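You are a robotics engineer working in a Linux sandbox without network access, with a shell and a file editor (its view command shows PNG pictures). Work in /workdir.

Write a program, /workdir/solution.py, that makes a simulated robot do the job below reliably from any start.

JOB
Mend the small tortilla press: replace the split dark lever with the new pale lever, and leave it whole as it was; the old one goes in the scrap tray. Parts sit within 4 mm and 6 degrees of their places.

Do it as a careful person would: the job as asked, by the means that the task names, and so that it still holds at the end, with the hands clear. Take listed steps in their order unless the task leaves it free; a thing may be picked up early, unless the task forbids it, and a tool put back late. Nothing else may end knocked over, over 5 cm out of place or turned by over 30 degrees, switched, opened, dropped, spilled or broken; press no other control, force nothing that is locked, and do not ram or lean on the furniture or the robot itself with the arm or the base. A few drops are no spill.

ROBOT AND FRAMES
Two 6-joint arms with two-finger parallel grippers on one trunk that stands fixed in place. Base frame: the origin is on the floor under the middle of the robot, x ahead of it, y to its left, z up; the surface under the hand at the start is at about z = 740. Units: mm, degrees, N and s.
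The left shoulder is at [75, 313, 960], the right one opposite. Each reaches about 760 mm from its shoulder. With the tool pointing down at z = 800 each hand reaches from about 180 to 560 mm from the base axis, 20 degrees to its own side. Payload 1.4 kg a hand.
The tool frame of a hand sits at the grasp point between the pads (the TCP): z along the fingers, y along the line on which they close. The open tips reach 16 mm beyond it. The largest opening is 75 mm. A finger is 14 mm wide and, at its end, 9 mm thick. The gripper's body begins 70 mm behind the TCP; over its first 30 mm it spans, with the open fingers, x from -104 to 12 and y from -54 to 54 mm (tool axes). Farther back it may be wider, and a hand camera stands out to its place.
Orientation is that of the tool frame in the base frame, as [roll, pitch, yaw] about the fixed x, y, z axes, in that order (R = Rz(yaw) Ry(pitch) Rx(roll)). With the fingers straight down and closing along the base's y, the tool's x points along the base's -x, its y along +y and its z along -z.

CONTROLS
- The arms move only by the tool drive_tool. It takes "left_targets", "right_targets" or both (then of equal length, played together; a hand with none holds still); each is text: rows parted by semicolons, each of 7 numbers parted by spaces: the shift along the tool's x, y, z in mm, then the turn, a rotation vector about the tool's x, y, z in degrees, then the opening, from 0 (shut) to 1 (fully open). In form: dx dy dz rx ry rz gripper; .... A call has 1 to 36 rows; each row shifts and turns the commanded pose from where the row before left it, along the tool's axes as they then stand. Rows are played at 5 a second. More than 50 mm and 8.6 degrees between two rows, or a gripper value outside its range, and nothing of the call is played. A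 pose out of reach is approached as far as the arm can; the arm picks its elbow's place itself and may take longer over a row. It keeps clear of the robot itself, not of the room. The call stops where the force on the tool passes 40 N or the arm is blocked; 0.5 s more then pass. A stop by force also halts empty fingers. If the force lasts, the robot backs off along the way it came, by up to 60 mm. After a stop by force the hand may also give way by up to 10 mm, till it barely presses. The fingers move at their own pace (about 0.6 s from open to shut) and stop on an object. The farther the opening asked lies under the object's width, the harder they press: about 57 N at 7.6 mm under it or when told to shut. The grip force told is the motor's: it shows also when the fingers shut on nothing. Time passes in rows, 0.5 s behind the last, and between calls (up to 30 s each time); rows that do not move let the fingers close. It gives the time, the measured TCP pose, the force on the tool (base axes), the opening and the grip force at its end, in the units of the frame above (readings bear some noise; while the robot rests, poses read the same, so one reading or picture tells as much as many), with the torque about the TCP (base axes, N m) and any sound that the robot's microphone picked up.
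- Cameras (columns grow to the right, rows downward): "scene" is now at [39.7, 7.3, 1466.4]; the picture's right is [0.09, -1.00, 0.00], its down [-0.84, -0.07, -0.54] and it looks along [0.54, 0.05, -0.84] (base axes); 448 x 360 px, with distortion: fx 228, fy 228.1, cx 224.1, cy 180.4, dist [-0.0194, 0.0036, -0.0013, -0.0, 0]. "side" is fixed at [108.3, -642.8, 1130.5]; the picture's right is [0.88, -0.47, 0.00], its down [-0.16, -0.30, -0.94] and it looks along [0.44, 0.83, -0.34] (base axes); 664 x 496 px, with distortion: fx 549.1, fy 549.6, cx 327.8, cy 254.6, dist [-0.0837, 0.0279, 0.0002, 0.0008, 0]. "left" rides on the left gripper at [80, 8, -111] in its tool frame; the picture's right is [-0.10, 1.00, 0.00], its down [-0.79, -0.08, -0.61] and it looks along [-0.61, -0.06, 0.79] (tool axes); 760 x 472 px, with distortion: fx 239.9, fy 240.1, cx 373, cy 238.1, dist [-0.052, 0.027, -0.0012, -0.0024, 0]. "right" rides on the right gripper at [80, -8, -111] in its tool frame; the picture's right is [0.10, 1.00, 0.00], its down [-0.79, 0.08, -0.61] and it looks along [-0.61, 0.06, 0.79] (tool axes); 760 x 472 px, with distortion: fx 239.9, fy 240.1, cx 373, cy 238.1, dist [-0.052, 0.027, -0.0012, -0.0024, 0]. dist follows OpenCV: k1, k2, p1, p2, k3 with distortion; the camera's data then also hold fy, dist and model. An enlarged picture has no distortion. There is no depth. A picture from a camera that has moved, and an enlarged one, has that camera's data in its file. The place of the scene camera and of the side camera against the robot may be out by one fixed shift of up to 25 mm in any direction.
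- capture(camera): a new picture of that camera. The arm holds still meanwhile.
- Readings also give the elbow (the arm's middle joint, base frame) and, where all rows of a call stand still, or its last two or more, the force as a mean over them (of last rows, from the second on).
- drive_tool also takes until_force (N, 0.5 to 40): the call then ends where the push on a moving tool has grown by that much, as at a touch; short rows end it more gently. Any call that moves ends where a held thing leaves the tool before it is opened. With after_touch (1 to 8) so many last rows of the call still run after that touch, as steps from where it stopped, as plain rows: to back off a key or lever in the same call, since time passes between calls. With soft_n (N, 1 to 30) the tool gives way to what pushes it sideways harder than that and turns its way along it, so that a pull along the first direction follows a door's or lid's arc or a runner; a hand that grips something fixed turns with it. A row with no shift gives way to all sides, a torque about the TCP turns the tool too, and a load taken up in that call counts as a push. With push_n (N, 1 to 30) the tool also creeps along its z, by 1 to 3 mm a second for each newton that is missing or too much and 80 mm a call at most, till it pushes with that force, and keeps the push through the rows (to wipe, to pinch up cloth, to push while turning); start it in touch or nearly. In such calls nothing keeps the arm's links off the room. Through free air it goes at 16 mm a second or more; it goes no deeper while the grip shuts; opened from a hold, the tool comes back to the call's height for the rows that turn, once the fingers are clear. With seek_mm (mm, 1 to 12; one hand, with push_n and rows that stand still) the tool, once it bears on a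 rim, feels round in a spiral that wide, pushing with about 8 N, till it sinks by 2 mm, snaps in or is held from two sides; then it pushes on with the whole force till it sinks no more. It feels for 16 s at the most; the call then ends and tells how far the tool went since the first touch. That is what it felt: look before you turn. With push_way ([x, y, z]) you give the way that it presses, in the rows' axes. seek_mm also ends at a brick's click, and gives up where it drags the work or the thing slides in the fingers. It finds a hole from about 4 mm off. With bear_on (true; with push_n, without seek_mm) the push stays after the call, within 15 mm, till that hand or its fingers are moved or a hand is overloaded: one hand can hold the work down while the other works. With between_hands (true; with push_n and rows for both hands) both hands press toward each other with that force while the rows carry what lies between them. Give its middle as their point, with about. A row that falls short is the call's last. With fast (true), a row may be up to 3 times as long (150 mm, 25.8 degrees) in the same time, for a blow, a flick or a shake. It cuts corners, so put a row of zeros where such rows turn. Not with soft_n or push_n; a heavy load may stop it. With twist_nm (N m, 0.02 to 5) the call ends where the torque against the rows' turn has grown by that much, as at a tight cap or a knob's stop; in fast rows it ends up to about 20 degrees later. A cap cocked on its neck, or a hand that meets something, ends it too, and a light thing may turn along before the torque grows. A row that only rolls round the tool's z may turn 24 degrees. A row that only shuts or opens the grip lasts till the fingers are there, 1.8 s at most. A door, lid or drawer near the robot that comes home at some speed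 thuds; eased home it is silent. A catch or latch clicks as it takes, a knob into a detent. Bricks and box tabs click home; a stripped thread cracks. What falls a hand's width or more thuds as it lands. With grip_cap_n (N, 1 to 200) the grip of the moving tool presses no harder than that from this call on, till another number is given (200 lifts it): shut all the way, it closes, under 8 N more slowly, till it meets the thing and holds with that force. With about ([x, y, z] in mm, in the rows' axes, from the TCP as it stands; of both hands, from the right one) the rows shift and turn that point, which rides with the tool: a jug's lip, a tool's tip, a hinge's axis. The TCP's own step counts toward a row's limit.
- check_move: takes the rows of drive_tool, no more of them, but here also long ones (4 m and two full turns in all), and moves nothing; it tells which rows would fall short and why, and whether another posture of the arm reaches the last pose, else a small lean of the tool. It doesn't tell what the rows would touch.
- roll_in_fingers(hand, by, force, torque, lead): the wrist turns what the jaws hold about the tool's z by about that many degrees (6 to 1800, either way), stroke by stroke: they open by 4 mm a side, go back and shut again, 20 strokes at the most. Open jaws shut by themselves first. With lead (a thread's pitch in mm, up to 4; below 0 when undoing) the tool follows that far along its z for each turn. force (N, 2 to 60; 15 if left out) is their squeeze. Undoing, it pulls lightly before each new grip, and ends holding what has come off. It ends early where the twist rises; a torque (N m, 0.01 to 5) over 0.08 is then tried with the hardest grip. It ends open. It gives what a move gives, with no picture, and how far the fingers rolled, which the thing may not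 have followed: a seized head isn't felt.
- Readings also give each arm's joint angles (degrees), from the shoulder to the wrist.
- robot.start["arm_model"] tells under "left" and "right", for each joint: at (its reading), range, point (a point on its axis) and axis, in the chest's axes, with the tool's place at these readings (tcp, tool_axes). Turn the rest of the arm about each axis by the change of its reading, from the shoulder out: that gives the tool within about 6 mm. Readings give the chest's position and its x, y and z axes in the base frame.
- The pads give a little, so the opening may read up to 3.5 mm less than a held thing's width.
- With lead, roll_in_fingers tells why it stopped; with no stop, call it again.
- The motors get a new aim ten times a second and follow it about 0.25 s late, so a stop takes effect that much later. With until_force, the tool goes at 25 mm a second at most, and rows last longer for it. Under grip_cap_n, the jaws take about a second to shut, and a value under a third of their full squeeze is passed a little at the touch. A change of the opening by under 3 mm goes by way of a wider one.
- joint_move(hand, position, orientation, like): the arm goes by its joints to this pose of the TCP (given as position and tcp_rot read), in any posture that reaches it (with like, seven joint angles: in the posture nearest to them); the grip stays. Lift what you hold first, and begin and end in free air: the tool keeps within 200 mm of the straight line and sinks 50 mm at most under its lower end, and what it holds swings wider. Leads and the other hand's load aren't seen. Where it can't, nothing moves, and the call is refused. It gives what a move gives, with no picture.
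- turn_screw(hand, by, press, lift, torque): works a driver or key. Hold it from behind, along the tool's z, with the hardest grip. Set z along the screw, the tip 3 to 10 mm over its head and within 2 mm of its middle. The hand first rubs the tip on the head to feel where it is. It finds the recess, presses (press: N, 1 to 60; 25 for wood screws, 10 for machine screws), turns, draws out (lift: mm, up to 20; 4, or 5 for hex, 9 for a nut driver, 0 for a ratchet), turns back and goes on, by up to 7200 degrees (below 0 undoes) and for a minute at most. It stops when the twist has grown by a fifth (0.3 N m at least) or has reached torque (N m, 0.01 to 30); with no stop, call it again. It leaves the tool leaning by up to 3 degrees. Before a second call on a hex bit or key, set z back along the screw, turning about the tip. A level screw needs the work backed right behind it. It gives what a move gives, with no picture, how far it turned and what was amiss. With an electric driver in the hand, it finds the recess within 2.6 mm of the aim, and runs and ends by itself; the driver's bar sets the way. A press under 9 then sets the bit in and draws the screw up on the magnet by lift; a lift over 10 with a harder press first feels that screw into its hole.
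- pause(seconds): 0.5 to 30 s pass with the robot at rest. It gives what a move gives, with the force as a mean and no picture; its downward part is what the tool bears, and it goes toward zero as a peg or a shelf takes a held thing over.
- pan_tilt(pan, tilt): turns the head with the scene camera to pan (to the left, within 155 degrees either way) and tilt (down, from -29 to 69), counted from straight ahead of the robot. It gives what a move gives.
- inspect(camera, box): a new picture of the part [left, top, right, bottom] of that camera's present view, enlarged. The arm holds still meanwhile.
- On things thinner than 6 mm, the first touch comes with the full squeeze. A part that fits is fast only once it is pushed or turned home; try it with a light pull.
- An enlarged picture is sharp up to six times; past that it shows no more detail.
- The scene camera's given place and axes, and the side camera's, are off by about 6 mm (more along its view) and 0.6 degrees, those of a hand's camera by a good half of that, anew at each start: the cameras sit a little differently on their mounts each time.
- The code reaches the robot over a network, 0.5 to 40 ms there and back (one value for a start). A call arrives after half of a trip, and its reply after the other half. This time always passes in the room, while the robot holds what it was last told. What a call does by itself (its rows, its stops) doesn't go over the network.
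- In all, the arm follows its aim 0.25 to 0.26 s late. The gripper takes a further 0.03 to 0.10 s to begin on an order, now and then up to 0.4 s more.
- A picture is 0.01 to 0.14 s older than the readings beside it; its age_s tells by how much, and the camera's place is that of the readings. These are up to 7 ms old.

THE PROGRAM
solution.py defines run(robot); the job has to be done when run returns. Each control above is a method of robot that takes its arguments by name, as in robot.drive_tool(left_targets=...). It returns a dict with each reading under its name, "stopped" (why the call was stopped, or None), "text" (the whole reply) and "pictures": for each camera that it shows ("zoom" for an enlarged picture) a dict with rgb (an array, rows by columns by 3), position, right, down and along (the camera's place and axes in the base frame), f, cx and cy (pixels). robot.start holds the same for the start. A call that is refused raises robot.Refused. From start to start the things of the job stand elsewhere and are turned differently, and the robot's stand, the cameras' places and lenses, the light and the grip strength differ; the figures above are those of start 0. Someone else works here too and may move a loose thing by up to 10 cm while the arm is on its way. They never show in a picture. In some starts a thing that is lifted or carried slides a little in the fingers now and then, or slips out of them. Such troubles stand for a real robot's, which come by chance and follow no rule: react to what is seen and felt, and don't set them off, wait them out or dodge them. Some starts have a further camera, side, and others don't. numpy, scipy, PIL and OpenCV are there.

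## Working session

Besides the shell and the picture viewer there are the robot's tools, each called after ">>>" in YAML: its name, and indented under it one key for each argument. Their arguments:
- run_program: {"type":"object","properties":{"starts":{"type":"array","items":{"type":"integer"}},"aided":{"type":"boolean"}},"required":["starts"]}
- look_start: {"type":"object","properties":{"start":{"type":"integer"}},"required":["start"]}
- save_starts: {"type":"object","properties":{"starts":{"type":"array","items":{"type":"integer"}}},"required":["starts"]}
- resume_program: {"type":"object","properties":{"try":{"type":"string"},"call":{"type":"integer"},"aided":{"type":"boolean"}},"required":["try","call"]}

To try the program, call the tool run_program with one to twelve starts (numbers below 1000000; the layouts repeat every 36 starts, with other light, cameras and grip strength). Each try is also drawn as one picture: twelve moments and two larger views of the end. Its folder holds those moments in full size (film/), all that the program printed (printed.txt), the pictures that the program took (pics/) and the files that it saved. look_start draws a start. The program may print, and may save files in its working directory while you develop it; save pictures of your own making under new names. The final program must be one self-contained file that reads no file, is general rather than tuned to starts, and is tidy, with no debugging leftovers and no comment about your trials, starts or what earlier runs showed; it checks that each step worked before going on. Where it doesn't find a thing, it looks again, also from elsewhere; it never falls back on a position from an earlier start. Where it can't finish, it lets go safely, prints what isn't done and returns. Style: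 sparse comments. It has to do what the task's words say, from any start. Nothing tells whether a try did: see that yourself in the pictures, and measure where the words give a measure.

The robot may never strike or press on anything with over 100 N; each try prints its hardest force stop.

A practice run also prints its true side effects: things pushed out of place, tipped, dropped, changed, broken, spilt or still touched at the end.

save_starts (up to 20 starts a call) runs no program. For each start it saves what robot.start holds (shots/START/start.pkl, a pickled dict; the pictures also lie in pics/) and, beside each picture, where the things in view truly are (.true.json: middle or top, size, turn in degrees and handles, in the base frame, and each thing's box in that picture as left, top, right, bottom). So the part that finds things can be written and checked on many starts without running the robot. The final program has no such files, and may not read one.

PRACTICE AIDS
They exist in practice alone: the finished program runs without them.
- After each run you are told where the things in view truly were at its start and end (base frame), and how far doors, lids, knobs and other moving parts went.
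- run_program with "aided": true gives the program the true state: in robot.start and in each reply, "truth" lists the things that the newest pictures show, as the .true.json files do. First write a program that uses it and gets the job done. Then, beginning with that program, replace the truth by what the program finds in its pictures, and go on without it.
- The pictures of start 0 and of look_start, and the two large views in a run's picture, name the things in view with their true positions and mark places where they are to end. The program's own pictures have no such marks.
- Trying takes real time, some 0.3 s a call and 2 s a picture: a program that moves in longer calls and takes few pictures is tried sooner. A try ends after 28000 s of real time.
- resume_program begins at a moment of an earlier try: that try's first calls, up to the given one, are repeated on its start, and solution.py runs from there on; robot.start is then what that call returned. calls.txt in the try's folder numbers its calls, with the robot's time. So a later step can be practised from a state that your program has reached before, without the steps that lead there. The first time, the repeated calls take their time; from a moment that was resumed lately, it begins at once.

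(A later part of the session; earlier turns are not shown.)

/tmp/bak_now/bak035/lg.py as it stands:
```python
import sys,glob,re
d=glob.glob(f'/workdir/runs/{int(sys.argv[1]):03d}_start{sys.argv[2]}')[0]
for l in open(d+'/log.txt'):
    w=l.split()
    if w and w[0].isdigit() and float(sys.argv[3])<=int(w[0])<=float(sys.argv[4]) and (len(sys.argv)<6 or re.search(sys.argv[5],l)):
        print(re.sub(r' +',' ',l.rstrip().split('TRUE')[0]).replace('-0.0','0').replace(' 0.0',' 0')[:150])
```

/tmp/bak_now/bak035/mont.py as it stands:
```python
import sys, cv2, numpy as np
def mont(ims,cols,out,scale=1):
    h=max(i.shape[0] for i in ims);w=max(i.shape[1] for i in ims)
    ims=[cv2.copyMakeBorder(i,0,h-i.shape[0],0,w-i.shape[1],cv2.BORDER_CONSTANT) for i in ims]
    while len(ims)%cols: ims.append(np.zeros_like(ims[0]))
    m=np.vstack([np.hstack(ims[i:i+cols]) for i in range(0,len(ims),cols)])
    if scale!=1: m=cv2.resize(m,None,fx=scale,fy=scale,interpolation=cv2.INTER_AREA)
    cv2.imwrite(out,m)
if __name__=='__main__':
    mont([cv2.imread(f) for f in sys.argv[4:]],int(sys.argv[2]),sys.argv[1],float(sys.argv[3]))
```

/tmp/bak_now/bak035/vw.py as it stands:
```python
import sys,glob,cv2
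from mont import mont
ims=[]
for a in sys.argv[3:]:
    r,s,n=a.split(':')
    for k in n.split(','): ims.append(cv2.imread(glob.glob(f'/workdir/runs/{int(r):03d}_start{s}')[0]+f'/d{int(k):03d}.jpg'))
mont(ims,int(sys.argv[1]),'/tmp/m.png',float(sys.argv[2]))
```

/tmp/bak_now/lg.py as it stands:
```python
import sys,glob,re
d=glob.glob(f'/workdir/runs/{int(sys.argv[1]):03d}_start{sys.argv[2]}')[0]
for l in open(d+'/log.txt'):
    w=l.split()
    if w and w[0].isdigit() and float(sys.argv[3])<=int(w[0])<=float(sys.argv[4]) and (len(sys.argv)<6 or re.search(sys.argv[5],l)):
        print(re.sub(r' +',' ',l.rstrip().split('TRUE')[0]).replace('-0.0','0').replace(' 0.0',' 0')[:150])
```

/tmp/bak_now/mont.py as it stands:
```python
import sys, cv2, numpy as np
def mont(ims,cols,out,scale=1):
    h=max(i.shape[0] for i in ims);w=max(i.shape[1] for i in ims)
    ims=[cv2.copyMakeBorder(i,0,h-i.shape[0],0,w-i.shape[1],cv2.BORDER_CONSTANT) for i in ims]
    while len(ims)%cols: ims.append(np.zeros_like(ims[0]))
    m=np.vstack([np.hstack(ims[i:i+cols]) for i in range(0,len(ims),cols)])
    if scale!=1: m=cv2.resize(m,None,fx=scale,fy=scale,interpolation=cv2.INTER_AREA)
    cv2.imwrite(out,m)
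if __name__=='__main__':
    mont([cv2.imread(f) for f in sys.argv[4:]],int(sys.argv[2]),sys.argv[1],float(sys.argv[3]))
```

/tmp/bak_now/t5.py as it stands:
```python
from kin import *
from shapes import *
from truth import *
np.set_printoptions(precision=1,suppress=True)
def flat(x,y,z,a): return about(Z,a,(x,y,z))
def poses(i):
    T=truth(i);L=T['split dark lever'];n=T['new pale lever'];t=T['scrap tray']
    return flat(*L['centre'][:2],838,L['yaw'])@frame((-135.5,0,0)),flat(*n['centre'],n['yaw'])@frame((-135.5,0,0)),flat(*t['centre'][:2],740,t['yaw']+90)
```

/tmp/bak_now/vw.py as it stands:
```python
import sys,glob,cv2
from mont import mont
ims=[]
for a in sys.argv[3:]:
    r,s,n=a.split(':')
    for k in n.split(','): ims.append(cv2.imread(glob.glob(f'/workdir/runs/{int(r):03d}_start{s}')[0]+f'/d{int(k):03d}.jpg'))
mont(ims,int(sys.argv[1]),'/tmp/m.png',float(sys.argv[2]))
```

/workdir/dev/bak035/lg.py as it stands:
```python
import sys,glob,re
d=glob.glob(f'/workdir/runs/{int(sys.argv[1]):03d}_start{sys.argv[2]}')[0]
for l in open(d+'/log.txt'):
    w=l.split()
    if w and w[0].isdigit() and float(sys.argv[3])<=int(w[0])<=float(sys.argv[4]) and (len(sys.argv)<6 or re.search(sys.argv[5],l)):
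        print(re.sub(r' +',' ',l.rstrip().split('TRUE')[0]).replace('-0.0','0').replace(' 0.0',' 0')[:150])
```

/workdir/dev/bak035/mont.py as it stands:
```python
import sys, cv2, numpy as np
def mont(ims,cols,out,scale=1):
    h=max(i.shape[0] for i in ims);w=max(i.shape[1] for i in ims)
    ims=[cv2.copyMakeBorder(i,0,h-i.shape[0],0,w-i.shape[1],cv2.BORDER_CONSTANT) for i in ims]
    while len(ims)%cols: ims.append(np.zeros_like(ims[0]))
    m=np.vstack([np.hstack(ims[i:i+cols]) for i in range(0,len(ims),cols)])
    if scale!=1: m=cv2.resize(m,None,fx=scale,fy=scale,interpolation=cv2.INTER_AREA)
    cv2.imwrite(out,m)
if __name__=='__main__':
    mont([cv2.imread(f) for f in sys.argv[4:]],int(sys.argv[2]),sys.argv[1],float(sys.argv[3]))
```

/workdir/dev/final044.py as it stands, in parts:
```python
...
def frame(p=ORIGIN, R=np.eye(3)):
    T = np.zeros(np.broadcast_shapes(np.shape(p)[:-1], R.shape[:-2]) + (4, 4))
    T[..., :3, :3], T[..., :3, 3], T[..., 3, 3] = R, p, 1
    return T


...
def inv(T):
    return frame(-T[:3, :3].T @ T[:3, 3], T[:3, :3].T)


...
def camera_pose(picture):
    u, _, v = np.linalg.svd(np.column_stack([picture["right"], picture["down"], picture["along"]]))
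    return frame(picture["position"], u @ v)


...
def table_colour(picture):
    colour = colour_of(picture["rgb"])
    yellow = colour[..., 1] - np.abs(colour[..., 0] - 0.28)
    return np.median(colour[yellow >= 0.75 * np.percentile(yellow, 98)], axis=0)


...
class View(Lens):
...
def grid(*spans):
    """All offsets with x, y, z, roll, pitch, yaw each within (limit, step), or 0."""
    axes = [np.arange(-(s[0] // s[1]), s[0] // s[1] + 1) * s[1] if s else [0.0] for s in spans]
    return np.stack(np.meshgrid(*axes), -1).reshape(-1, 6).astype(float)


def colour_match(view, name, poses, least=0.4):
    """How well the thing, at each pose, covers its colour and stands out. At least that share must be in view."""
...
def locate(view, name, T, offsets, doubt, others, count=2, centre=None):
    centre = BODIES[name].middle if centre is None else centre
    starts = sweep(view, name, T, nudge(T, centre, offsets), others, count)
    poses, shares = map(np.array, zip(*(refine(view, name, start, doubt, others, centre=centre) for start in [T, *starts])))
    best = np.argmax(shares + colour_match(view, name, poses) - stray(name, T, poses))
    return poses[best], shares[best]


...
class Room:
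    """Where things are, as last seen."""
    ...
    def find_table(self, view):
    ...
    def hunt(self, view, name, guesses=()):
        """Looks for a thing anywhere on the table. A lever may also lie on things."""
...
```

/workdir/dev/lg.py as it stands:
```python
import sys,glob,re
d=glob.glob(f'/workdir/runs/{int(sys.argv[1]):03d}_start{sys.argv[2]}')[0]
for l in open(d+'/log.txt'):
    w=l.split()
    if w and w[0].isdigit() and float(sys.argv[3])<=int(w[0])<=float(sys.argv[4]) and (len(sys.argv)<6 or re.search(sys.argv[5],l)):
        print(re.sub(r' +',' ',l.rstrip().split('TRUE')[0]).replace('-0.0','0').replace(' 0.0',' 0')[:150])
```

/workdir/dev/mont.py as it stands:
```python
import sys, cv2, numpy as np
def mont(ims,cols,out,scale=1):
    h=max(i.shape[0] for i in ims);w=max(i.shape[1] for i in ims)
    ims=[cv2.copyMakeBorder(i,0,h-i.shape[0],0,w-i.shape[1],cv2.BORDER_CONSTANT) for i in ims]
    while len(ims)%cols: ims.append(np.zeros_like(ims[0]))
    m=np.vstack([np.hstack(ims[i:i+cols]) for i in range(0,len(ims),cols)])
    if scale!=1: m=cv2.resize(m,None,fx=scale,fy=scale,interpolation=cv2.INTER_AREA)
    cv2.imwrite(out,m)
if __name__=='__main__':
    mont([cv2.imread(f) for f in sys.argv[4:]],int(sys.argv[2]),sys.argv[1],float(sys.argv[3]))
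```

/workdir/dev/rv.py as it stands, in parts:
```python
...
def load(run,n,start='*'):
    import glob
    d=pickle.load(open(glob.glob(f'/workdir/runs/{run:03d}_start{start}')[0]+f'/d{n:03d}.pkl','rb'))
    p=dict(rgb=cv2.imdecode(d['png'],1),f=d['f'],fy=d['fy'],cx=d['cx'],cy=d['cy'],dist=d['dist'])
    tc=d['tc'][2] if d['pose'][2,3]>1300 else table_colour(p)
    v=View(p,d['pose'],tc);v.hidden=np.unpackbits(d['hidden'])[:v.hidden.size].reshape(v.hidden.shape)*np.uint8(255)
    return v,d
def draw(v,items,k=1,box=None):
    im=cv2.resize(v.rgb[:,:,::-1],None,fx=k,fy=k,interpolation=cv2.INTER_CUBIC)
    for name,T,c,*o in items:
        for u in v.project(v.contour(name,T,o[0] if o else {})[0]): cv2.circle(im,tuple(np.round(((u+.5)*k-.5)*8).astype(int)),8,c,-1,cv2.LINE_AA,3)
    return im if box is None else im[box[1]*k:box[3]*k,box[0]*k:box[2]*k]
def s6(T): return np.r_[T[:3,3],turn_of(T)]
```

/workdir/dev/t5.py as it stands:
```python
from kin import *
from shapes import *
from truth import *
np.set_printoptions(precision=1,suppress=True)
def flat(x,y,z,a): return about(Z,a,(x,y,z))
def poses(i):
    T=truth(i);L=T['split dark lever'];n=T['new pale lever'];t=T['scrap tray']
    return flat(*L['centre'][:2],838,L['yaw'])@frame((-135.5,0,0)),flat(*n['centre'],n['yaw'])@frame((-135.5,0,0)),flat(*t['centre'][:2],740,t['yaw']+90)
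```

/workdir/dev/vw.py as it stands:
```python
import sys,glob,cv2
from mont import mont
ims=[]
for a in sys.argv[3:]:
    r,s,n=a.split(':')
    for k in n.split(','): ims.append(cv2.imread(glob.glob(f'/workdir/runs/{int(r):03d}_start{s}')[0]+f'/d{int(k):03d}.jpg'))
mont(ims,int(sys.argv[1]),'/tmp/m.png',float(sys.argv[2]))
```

>>> run_program:
  starts: [189,182,183]
  aided: true

```text
start 189: the program ran to its end; ended at 435 s after 252 calls; force stops 0; side effects: none; picture: runs/045_start189/film.png
truly, at the start (base frame, mm): small tortilla press middle [496.0, 57.0, 798.0], turned -80.0 degrees; new pale lever middle [536.0, -138.0, 754.0], turned 4.0 degrees; red-knobbed pivot pin middle [466.0, 174.0, 838.0], turned -80.0 degrees; split dark lever middle [499.0, 42.0, 838.0], turned -80.0 degrees; mend tray top [512.0, -250.0, 744.0], turned -90.0 degrees; small tortilla press lid middle [492.0, 65.0, 797.0], turned to -0.0 degrees (shut 0.0, open 105.0); scrap tray middle [512.0, -250.0, 757.0], turned -90.0 degrees
truly, at the end (base frame, mm): small tortilla press middle [496.0, 57.0, 798.0], turned -80.0 degrees; new pale lever middle [498.0, 42.0, 838.0], turned -80.0 degrees; red-knobbed pivot pin middle [466.0, 174.0, 838.0], turned -80.0 degrees; split dark lever middle [516.0, -245.0, 758.0], turned -180.0 degrees; mend tray top [512.0, -250.0, 744.0], turned -90.0 degrees; scrap tray middle [512.0, -250.0, 757.0], turned -90.0 degrees
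truly, parts that move: small tortilla press lid turns from 0 (shut) to 105 (open) degrees: -0 at the start, -0 to -0 on the way, -0 at the end
Done: the pale lever is pinned in the press and the dark one lies in the scrap tray.

start 182: the program ran to its end; ended at 407 s after 221 calls; force stops 0; side effects: none; picture: runs/045_start182/film.png
truly, at the start (base frame, mm): small tortilla press middle [336.0, 96.0, 798.0], turned -125.0 degrees; new pale lever middle [329.0, -152.0, 754.0], turned -4.0 degrees; red-knobbed pivot pin middle [398.0, 199.0, 838.0], turned -125.0 degrees; split dark lever middle [327.0, 83.0, 838.0], turned -125.0 degrees; mend tray top [362.0, -250.0, 744.0], turned -90.0 degrees; small tortilla press lid middle [339.0, 103.0, 797.0], turned to -0.0 degrees (shut 0.0, open 105.0); scrap tray middle [362.0, -250.0, 757.0], turned -90.0 degrees; leaflet middle [655.0, 67.0, 873.0], turned -88.0 degrees
truly, at the end (base frame, mm): small tortilla press middle [336.0, 96.0, 798.0], turned -125.0 degrees; new pale lever middle [327.0, 83.0, 838.0], turned -125.0 degrees; red-knobbed pivot pin middle [399.0, 198.0, 838.0], turned -125.0 degrees; split dark lever middle [357.0, -253.0, 758.0], turned -179.0 degrees; mend tray top [362.0, -250.0, 744.0], turned -90.0 degrees; scrap tray middle [362.0, -250.0, 757.0], turned -90.0 degrees; small tortilla press lid middle [339.0, 103.0, 797.0], turned to -0.0 degrees (shut 0.0, open 105.0)
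truly, parts that move: small tortilla press lid turns from 0 (shut) to 105 (open) degrees: -0 at the start, -0 to -0 on the way, -0 at the end
Done: the pale lever is pinned in the press and the dark one lies in the scrap tray.

start 183: the program ran to its end; ended at 375 s after 194 calls; force stops 0; side effects: none; picture: runs/045_start183/film.png
truly, at the start (base frame, mm): small tortilla press middle [461.0, 182.0, 798.0], turned -111.0 degrees; new pale lever middle [457.0, -48.0, 754.0], turned 3.0 degrees; red-knobbed pivot pin middle [496.0, 297.0, 838.0], turned -111.0 degrees; split dark lever middle [455.0, 167.0, 838.0], turned -111.0 degrees; mend tray top [462.0, -150.0, 744.0], turned -90.0 degrees; small tortilla press lid middle [462.0, 190.0, 797.0], turned to -0.0 degrees (shut 0.0, open 105.0); scrap tray middle [462.0, -150.0, 757.0], turned -90.0 degrees
truly, at the end (base frame, mm): small tortilla press middle [461.0, 182.0, 798.0], turned -111.0 degrees; new pale lever middle [456.0, 167.0, 838.0], turned -111.0 degrees; red-knobbed pivot pin middle [497.0, 296.0, 838.0], turned -111.0 degrees; split dark lever middle [462.0, -149.0, 758.0], turned -180.0 degrees; mend tray top [462.0, -150.0, 744.0], turned -90.0 degrees; small tortilla press lid middle [462.0, 190.0, 797.0], turned to -0.0 degrees (shut 0.0, open 105.0); scrap tray middle [462.0, -150.0, 757.0], turned -90.0 degrees
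truly, parts that move: small tortilla press lid turns from 0 (shut) to 105 (open) degrees: -0 at the start, -0 to -0 on the way, -0 at the end
Done: the pale lever is pinned in the press and the dark one lies in the scrap tray.
```

```bash
cd /workdir/runs; for d in 04[0-35]_start*; do grep -A4 " scrap " $d/log.txt | grep -E "#.* tray" | sed "s/^/$d /" ; done | sed 's/  */ /g' | awk '{print $1,$4,$6,$7,$9,$10,$11,$12,$13,$14}' | sort -k3 | head -70
```

```text
042_start133 #19 q0.70 c0.38 -0.4 -3.3 2.5 0.1 -0.2 0.8
043_start163 #15 q0.70 c0.86 -9.7 7.5 -1.9 -0.2 -0.4 0.1
040_start109 #19 q0.71 c0.59 4.4 -10.9 -4.1 0.0 -0.0 -0.5
040_start114 #23 q0.75 c0.46 -1.4 -0.4 -1.0 -0.0 0.1 -0.2
043_start144 #15 q0.76 c0.44 0.2 -5.6 -3.8 0.0 0.2 -0.4
043_start149 #19 q0.76 c0.53 3.7 0.2 -1.4 0.1 0.0 0.1
043_start174 #15 q0.78 c0.46 10.3 -2.5 5.0 0.0 0.0 -0.2
040_start119 #19 q0.78 c0.62 -5.7 10.9 -0.7 -0.0 0.1 -0.4
040_start108 #15 q0.79 c0.29 -1.4 -4.7 -4.6 -0.0 0.3 -0.8
042_start136 #19 q0.79 c0.38 -0.8 -3.7 -1.5 0.0 0.1 0.5
042_start135 #49 q0.79 c0.55 2.1 -3.1 -2.2 -0.0 0.1 0.2
041_start121 #20 q0.79 c0.59 1.1 1.3 -1.3 -0.1 0.1 -0.1
042_start132 #36 q0.79 c0.59 6.2 0.0 -3.7 0.0 0.0 -0.2
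043_start166 #17 q0.80 c0.45 2.2 2.4 0.1 0.1 -0.0 0.1
040_start118 #20 q0.80 c0.46 3.8 2.7 -3.1 -0.1 -0.4 -0.1
042_start138 #15 q0.80 c0.48 -0.8 -4.4 3.9 -0.0 0.2 -0.5
043_start153 #19 q0.80 c0.63 -1.2 -4.7 -0.1 -0.0 -0.1 0.1
041_start127 #15 q0.80 c0.90 5.9 -6.9 -3.9 -0.1 0.2 -0.1
040_start117 #48 q0.81 c0.71 6.4 1.0 1.1 -0.0 -0.1 0.1
042_start137 #15 q0.82 c0.45 5.8 -6.8 7.1 0.0 -0.1 -0.3
045_start189 #19 q0.83 c0.39 1.2 -1.6 -1.2 -0.0 0.0 -0.0
040_start116 #19 q0.83 c0.42 7.4 -3.0 -3.0 0.1 -0.3 0.2
041_start120 #15 q0.83 c0.78 -10.3 2.8 -7.7 0.0 0.4 -0.4
040_start112 #15 q0.83 c0.81 3.9 -2.4 -3.4 0.2 -0.2 -0.3
041_start124 #15 q0.84 c0.41 7.8 -6.7 -0.0 -0.0 0.0 0.7
040_start115 #15 q0.84 c0.68 0.7 -0.6 -3.3 0.1 0.1 0.2
041_start128 #15 q0.84 c0.86 -0.6 -6.0 -6.4 0.2 -0.1 -0.7
040_start113 #19 q0.85 c0.38 1.0 -2.6 -0.4 0.0 -0.1 -0.1
041_start129 #19 q0.86 c0.38 1.2 -4.0 -0.5 0.0 0.1 0.5
042_start139 #19 q0.86 c0.39 -2.8 1.9 -5.6 -0.0 -0.0 -0.3
041_start122 #15 q0.86 c0.77 -1.0 -2.6 -1.9 0.1 0.3 -0.5
042_start140 #19 q0.87 c0.39 -0.5 -0.8 -2.2 -0.0 0.2 -0.0
041_start123 #19 q0.87 c0.43 5.6 -0.5 -3.9 -0.0 -0.1 -0.3
041_start131 #15 q0.88 c0.36 -3.4 -3.9 5.3 -0.1 0.1 0.2
040_start111 #25 q0.88 c0.40 4.5 5.5 -5.8 -0.0 -0.1 0.1
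045_start183 #19 q0.88 c0.42 3.5 -2.5 -3.5 -0.0 -0.3 -0.0
041_start130 #17 q0.88 c0.43 0.9 4.0 -0.7 0.0 -0.0 0.3
040_start110 #15 q0.88 c0.76 -0.8 3.9 -4.0 0.1 0.0 0.0
045_start182 #15 q0.89 c0.53 5.8 -1.6 -2.0 0.1 -0.2 -0.1
042_start142 #15 q0.89 c0.73 1.3 -1.2 -3.3 0.1 0.4 -0.2
042_start141 #19 q0.89 c0.77 0.7 -4.6 -4.6 -0.1 -0.5 0.2
041_start125 #19 q0.90 c0.30 3.4 -6.1 4.3 -0.0 0.1 0.0
041_start126 #37 q0.90 c0.35 10.9 0.8 -4.4 0.1 -0.2 -0.5
042_start143 #15 q0.90 c0.74 2.0 -4.8 -3.4 0.0 0.1 -0.0
042_start134 #15 q0.90 c0.81 -0.2 0.7 -3.1 0.0 0.1 0.1
```

```bash
cd /workdir/runs/044_start189/pics; python3 -c "
import cv2,numpy as np
names='009_zoom 099_right 110_zoom 117_left 124_left 140_right 144_right 151_right 177_left'.split()
ims=[]
for n in names:
    im=cv2.imread(n+'.png'); im=cv2.resize(im,(500,330)); cv2.putText(im,n,(5,20),0,0.7,(0,255,0),2); ims.append(im)
cv2.imwrite('/tmp/m.png',np.vstack([np.hstack(ims[i:i+3]) for i in (0,3,6)]))"; cat 154_right.json; echo; cat 110_zoom.json; echo; cat 194_right.json; cd /workdir/dev; python3 lg.py 45 189 0 200 'hunt|bias|plan|tray|scrap|mount'
```

```text
{"position": [304.3, -296.1, 916.1], "right": [-0.0635, 0.9978, 0.0192], "down": [0.6703, 0.0284, 0.7416], "along": [0.7394, 0.06, -0.6706], "f": 239.9, "cx": 373.0, "cy": 238.1, "fy": 240.1, "dist": [-0.052, 0.027, -0.0012, -0.0024, 0], "model": "radial", "age_s": 0.095}
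{"position": [36.2, 0.1, 1462.9], "right": [0.0003, -1.0, 0.0], "down": [-0.8656, -0.0003, -0.5008], "along": [0.5008, 0.0001, -0.8656], "f": 343.0, "cx": 217.7, "cy": 166.5, "age_s": 0.077}
{"position": [287.9, -296.2, 889.1], "right": [-0.0646, 0.9979, 0.0006], "down": [0.5061, 0.0323, 0.8618], "along": [0.86, 0.0559, -0.5072], "f": 239.9, "cx": 373.0, "cy": 238.1, "fy": 240.1, "dist": [-0.052, 0.027, -0.0012, -0.0024, 0], "model": "radial", "age_s": 0.098} 11 7 hunt press [476. 64.8 797.9] -79.6 [([496.0, 57.0, 798.0], -80.0)]
 11 7 hunt tray [ 505.9 -239.4 773. ] 0.4 [([512.0, -250.0, 757.0], -90.0)]
 11 7 hunt new [ 530.1 -129.1 754. ] 4.0 [([536.0, -138.0, 754.0], 4.0)]
 11 8 hunt new [ 528.7 -129. 754. ] 3.9 [([536.0, -138.0, 754.0], 4.0)]
 23 12 mount [ 75. -8.2 -106.8]
 23 13 bias [-1.2 -1.5 -2.7] [-12.9 14. 1.9]
 41 17 mount [ 81.7 8.5 -113.1]
 41 18 bias [ 1.1 1.3 -1.4] [-2.8 8.3 -0. ]
 90 49 plan left x 120.0 tw 0 p 24 from [468. 185.2 837.9] -80 to [294. 179.2 754. ] -80 relay
 126 69 plan right x 120.0 tw 180 p 24 from [294. 179.2 754. ] -80 to [ 640.1 -238.4 758. ] -180 scrap
 160 83 scrap right
 167 85 #19 tray q0.83 c0.39 d 1.2 -1.6 -1.2 0 0 0
 181 94 plan right x 120.0 tw 0 p 17 from [ 394.7 -138.2 754. ] 4 to [ 299. -140. 754.] 0 relay
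```

View /tmp/m.png

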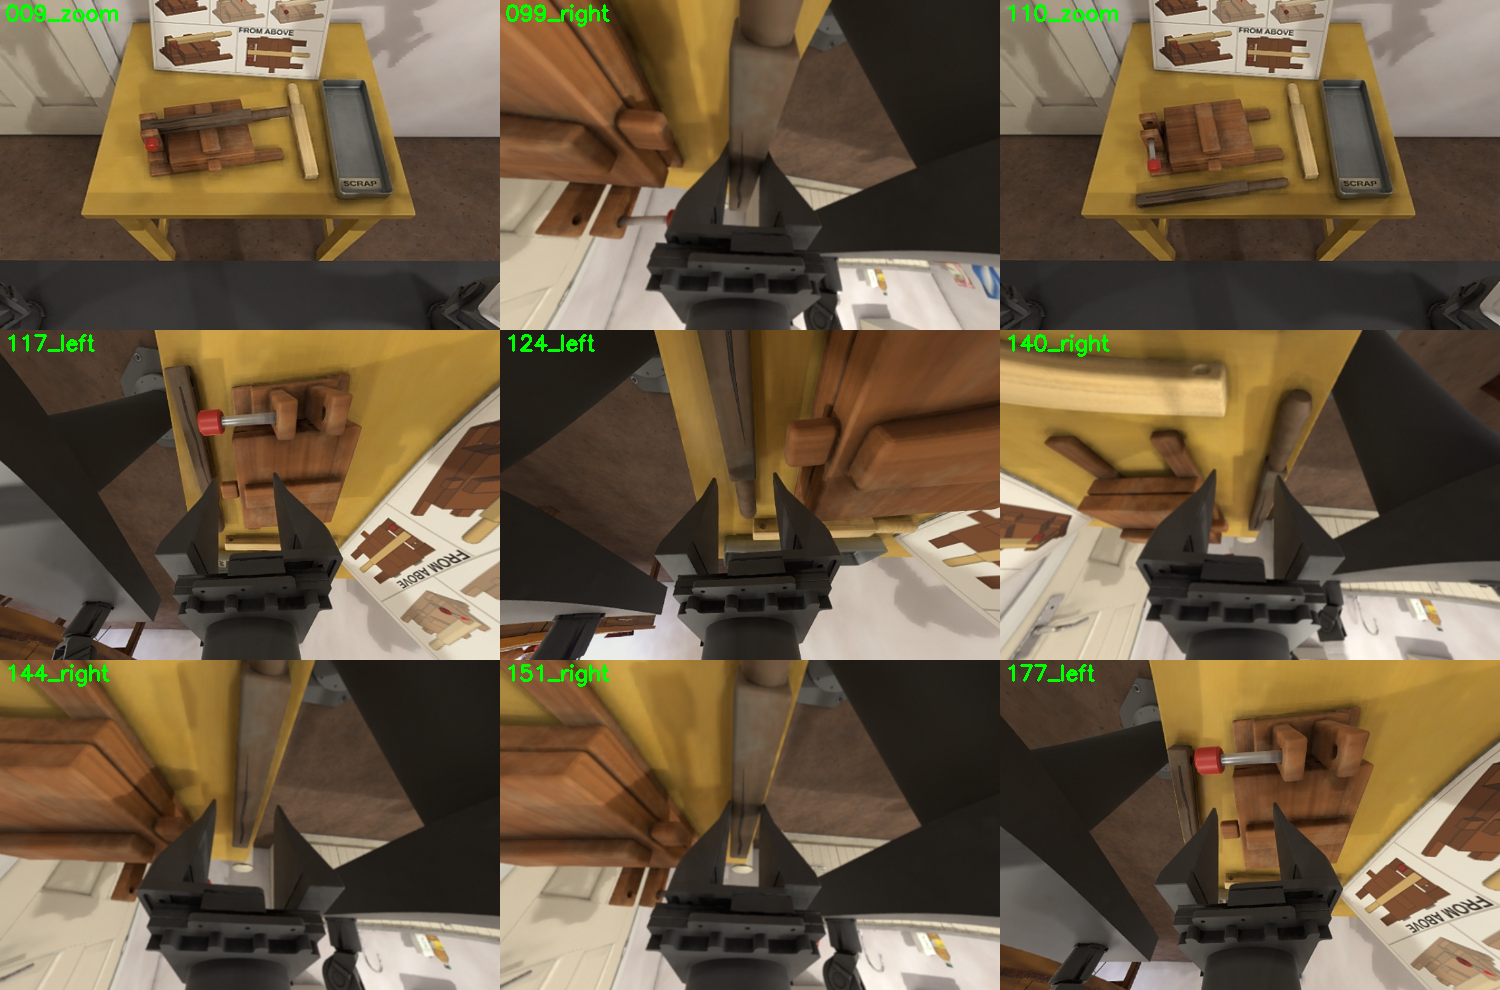

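```bash
cd /workdir/dev; cat rv.py; ls ../runs/045_start189/pics | grep right.json | tr '\n' ' '; for f in ../runs/045_start189/pics/*right.json; do echo -n "$(basename $f) "; python3 -c "import json;j=json.load(open('$f'));print(j['position'],j['along'])"; done | sed -n 1,9p; python3 vw.py 1 1 45:189:19
```

```text
from job import *
import pickle
from mont import mont
from t5 import poses
np.set_printoptions(precision=1, suppress=True, linewidth=200)
def load(run,n,start='*'):
    import glob
    d=pickle.load(open(glob.glob(f'/workdir/runs/{run:03d}_start{start}')[0]+f'/d{n:03d}.pkl','rb'))
    p=dict(rgb=cv2.imdecode(d['png'],1),f=d['f'],fy=d['fy'],cx=d['cx'],cy=d['cy'],dist=d['dist'])
    tc=d['tc'][2] if d['pose'][2,3]>1300 else table_colour(p)
    v=View(p,d['pose'],tc);v.hidden=np.unpackbits(d['hidden'])[:v.hidden.size].reshape(v.hidden.shape)*np.uint8(255)
    return v,d
def draw(v,items,k=1,box=None):
    im=cv2.resize(v.rgb[:,:,::-1],None,fx=k,fy=k,interpolation=cv2.INTER_CUBIC)
    for name,T,c,*o in items:
        for u in v.project(v.contour(name,T,o[0] if o else {})[0]): cv2.circle(im,tuple(np.round(((u+.5)*k-.5)*8).astype(int)),8,c,-1,cv2.LINE_AA,3)
    return im if box is None else im[box[1]*k:box[3]*k,box[0]*k:box[2]*k]
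def s6(T): return np.r_[T[:3,3],turn_of(T)]
000_right.json 016_right.json 093_right.json 097_right.json 105_right.json 107_right.json 110_right.json 121_right.json 125_right.json 134_right.json 136_right.json 000_right.json [236.5, -112.0, 1086.5] [0.6218, 0.0748, -0.7796]
016_right.json [343.1, -59.5, 1010.0] [0.5216, 0.5559, -0.6474]
093_right.json [405.3, -177.6, 882.7] [-0.2053, 0.8661, -0.4556]
097_right.json [342.4, -65.3, 860.7] [-0.2195, 0.8538, -0.4723]
105_right.json [342.5, -67.3, 867.0] [-0.2152, 0.8552, -0.4715]
107_right.json [288.2, -297.4, 889.5] [0.8571, 0.0572, -0.512]
110_right.json [410.7, -257.2, 872.9] [0.8544, 0.0546, -0.5167]
121_right.json [338.6, -196.6, 901.0] [0.7985, 0.1109, -0.5917]
125_right.json [413.4, -153.6, 877.3] [0.7916, 0.0996, -0.6028]
```

View /tmp/m.png

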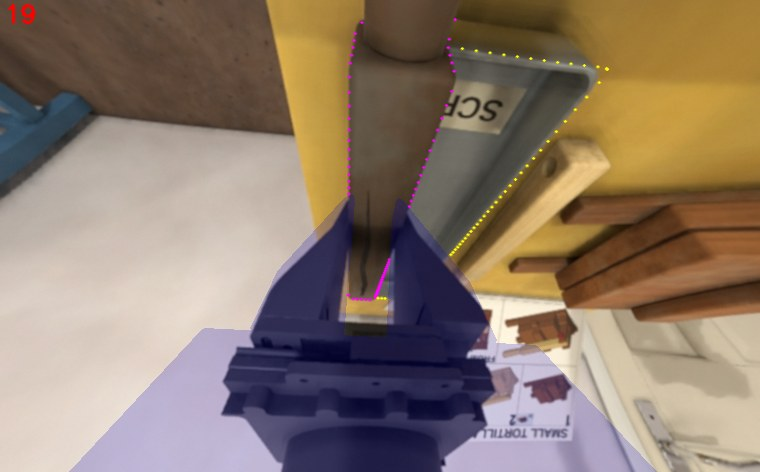

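```bash
cd /workdir/dev; cat > t44.py <<'E'
from rv import *
import json
def pic(run,name):
    import glob
    d=glob.glob(f'/workdir/runs/{run}')[0]+'/pics/'+name
    j=json.load(open(d+'.json'));j['rgb']=cv2.imread(d+'.png')[:,:,::-1].copy();return j
v,d=load(45,19,189)
class R:
    def pan_tilt(s,**k):pass
room=Room(R());room.at=dict(d['at'])
p0=pic('044_start189','009_zoom');tc=table_colour(p0)
v0=View(p0,camera_pose(p0),tc);room.find_table(v0)
del room.at['tray']
ims=[]
trays={}
for n in ('009_zoom','110_zoom','171_zoom'):
    p=pic('044_start189',n);vv=View(p,camera_pose(p),tc)
    T=room.hunt(vv,'tray');print(n,s6(T));room.at['tray']=T;trays[n]=T
c107=camera_pose(pic('045_start189','107_right'))
for n,t in (('154_right','110_zoom'),('194_right','171_zoom')):
    p=pic('044_start189',n);c=camera_pose(p)
    pose=d['pose']@inv(c107)@c
    vv=View(p,pose,d['tc'][1]);vv.hidden=v.hidden
    mount=frame([75,-8.2,-106.8],np.array([[0.1,1,0],[-0.79,0.08,-0.61],[-0.61,0.06,0.79]]).T)
    held=pose@inv(d['pose'])@d['T']
    others={k:T for k,T in d['others'].items() if k!='old'}
    H,q=locate(vv,'old',held,grid((30, 2), 0, (4, 4), 0, (12, 3), 0), [15, 1, 3, 1, 8, 1],others,centre=X*120);print('held',q,s6(inv(held)@H))
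    others['old']=H
    T,q=locate(vv,'tray',trays[t],grid((24, 2), (15, 3), (7, 7), 0, 0, (3, 1.5)),[12,12,8,1,1,3],others,3)
    print(n,q,colour_match(vv,'tray',T[None]),s6(inv(trays[t])@T))
    ims.append(draw(vv,[('tray',trays[t],(0,0,255),others),('tray',T,(0,255,0),others),('old',H,(255,0,255))]))
mont(ims,2,'/tmp/m.png',1)
E
python3 t44.py
```

```text
009_zoom [ 505.9 -239.4  740.     0.     0.     0.4]
110_zoom [ 505.8 -239.4  740.     0.     0.     0.4]
171_zoom [ 505.7 -240.1  740.     0.     0.     0.6]
held 0.47679080705770444 [ 1.3  0.4  0.5  0.1  0.4 -0.4]
154_right 0.5545506422211218 [0.6] [-1.4 -9.3  7.9 -0.  -0.1 -0.3]
held 0.9507585916350303 [-2.5 -0.4 -3.6 -0.   0.1  0.1]
194_right 0.8759796354663468 [0.4] [ 1.5 -1.4 -1.2  0.   0.  -0.1]
```

View /tmp/m.png

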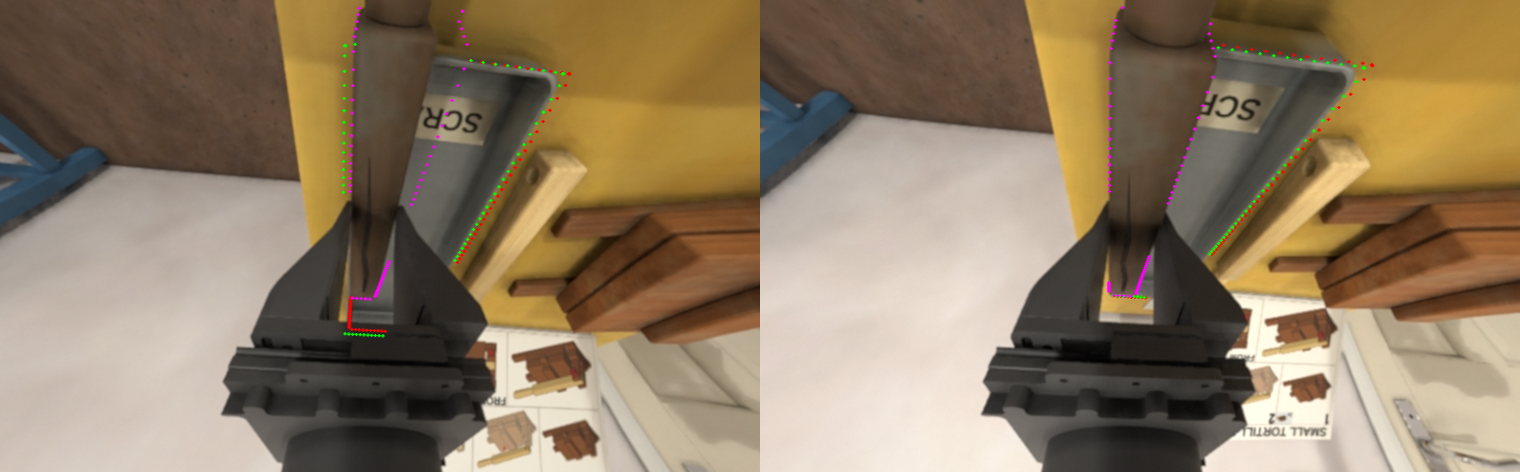

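```bash
cd /workdir/runs/044_start189/pics; python3 -c "
import cv2,numpy as np
names='226_zoom 229_zoom 384_zoom 385_zoom 237_right 240_right 249_right 251_right'.split()
ims=[]
for n in names:
    im=cv2.imread(n+'.png'); im=cv2.resize(im,(448,330)); cv2.putText(im,n,(5,20),0,0.7,(0,255,0),2); ims.append(im)
cv2.imwrite('/tmp/m.png',np.vstack([np.hstack(ims[i:i+4]) for i in (0,4)]))"; ls | tail -8
```

```text
370_left.json
370_left.png
377_left.json
377_left.png
384_zoom.json
384_zoom.png
385_zoom.json
385_zoom.png
```

View /tmp/m.png

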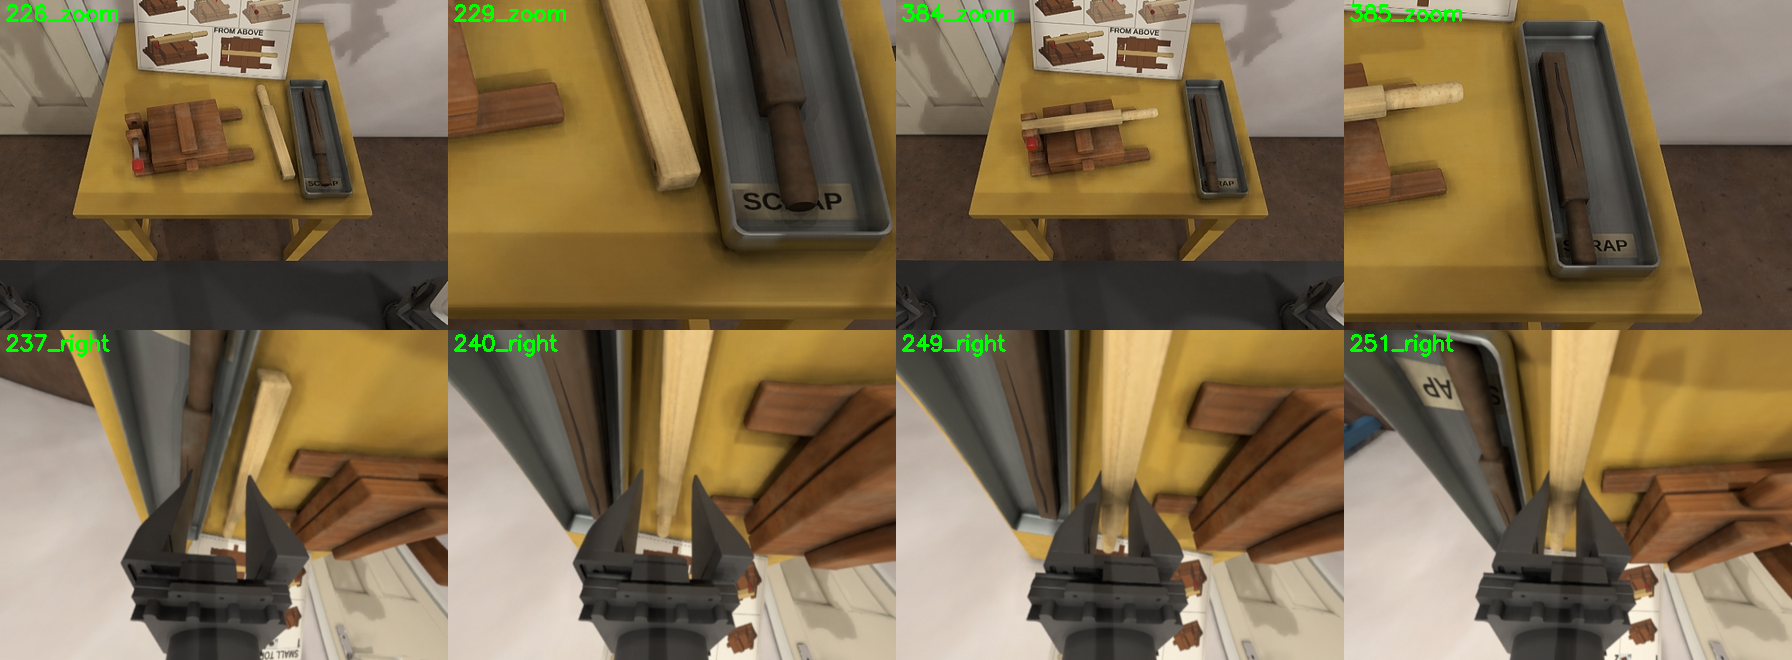

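```bash
cd /workdir/runs; for s in 182 183; do ls 044_start$s/pics | grep png | sed 's/.png//' | tr '\n' ' '; echo; echo; done; cat > /workdir/dev/pv.py <<'E'
import sys,glob,cv2,numpy as np
from mont import mont
d=glob.glob('/workdir/runs/%03d_start%s'%(int(sys.argv[3]),sys.argv[4]))[0]
ims=[]
for n in sys.argv[5].split(','):
    f=glob.glob(d+'/pics/%03d_*.png'%int(n))[0]
    im=cv2.resize(cv2.imread(f),(760,472));cv2.putText(im,f.split('/')[-1][:-4],(5,30),0,1,(0,255,0),2);ims.append(im)
mont(ims,int(sys.argv[1]),'/tmp/m.png',float(sys.argv[2]))
E
```

```text
000_left 000_right 000_scene 000_side 008_scene 009_zoom 010_zoom 011_zoom 015_zoom 016_right 022_zoom 023_left 027_left 031_left 038_left 043_left 047_left 050_left 058_left 065_right 069_right 077_right 080_right 082_right 093_right 096_right 105_right 108_right 120_left 123_left 134_left 138_left 141_left 145_left 152_left 159_left 169_left 174_left 182_zoom 183_zoom 184_zoom 186_zoom 189_left 193_left 196_left 205_left 214_zoom 215_zoom 217_zoom 218_zoom 221_left 226_right 229_right 245_zoom 246_zoom 248_zoom 249_zoom 252_left 255_left 259_left 266_left 278_zoom 279_zoom 280_zoom 281_zoom 285_left 288_left 291_left 300_left 303_left 306_right 315_right 326_left 329_left 336_left 339_left 344_left 348_left 354_left 361_left 368_left 371_left 378_left 383_left 388_left 393_left 397_left 402_left 408_left 411_left 415_left 420_left 423_left 429_left 436_zoom 437_zoom 

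000_left 000_right 000_scene 000_side 008_scene 009_zoom 010_zoom 011_zoom 015_zoom 016_right 022_zoom 023_left 027_left 031_left 037_left 042_left 045_left 054_left 062_left 066_left 069_left 079_left 082_left 095_right 100_left 104_left 129_zoom 130_zoom 131_zoom 132_zoom 137_left 141_left 144_left 151_left 153_left 164_right 168_right 174_right 177_right 179_right 190_left 193_left 203_left 206_left 211_left 218_left 230_left 241_left 251_left 262_left 268_left 271_left 278_left 282_left 285_left 289_left 294_left 299_left 305_left 309_left 315_left 324_left 329_left 332_left 338_left 344_zoom 345_zoom 
```

```bash
cd /workdir/dev; python3 pv.py 4 0.6 44 183 9,82,95,100,104,129,141,144; cp /tmp/m.png /tmp/m1.png; python3 pv.py 4 0.6 44 182 134,138,141,145,152,159,169,174,182,205,214,229,245,266,278,300
```

```text
(no output)
```

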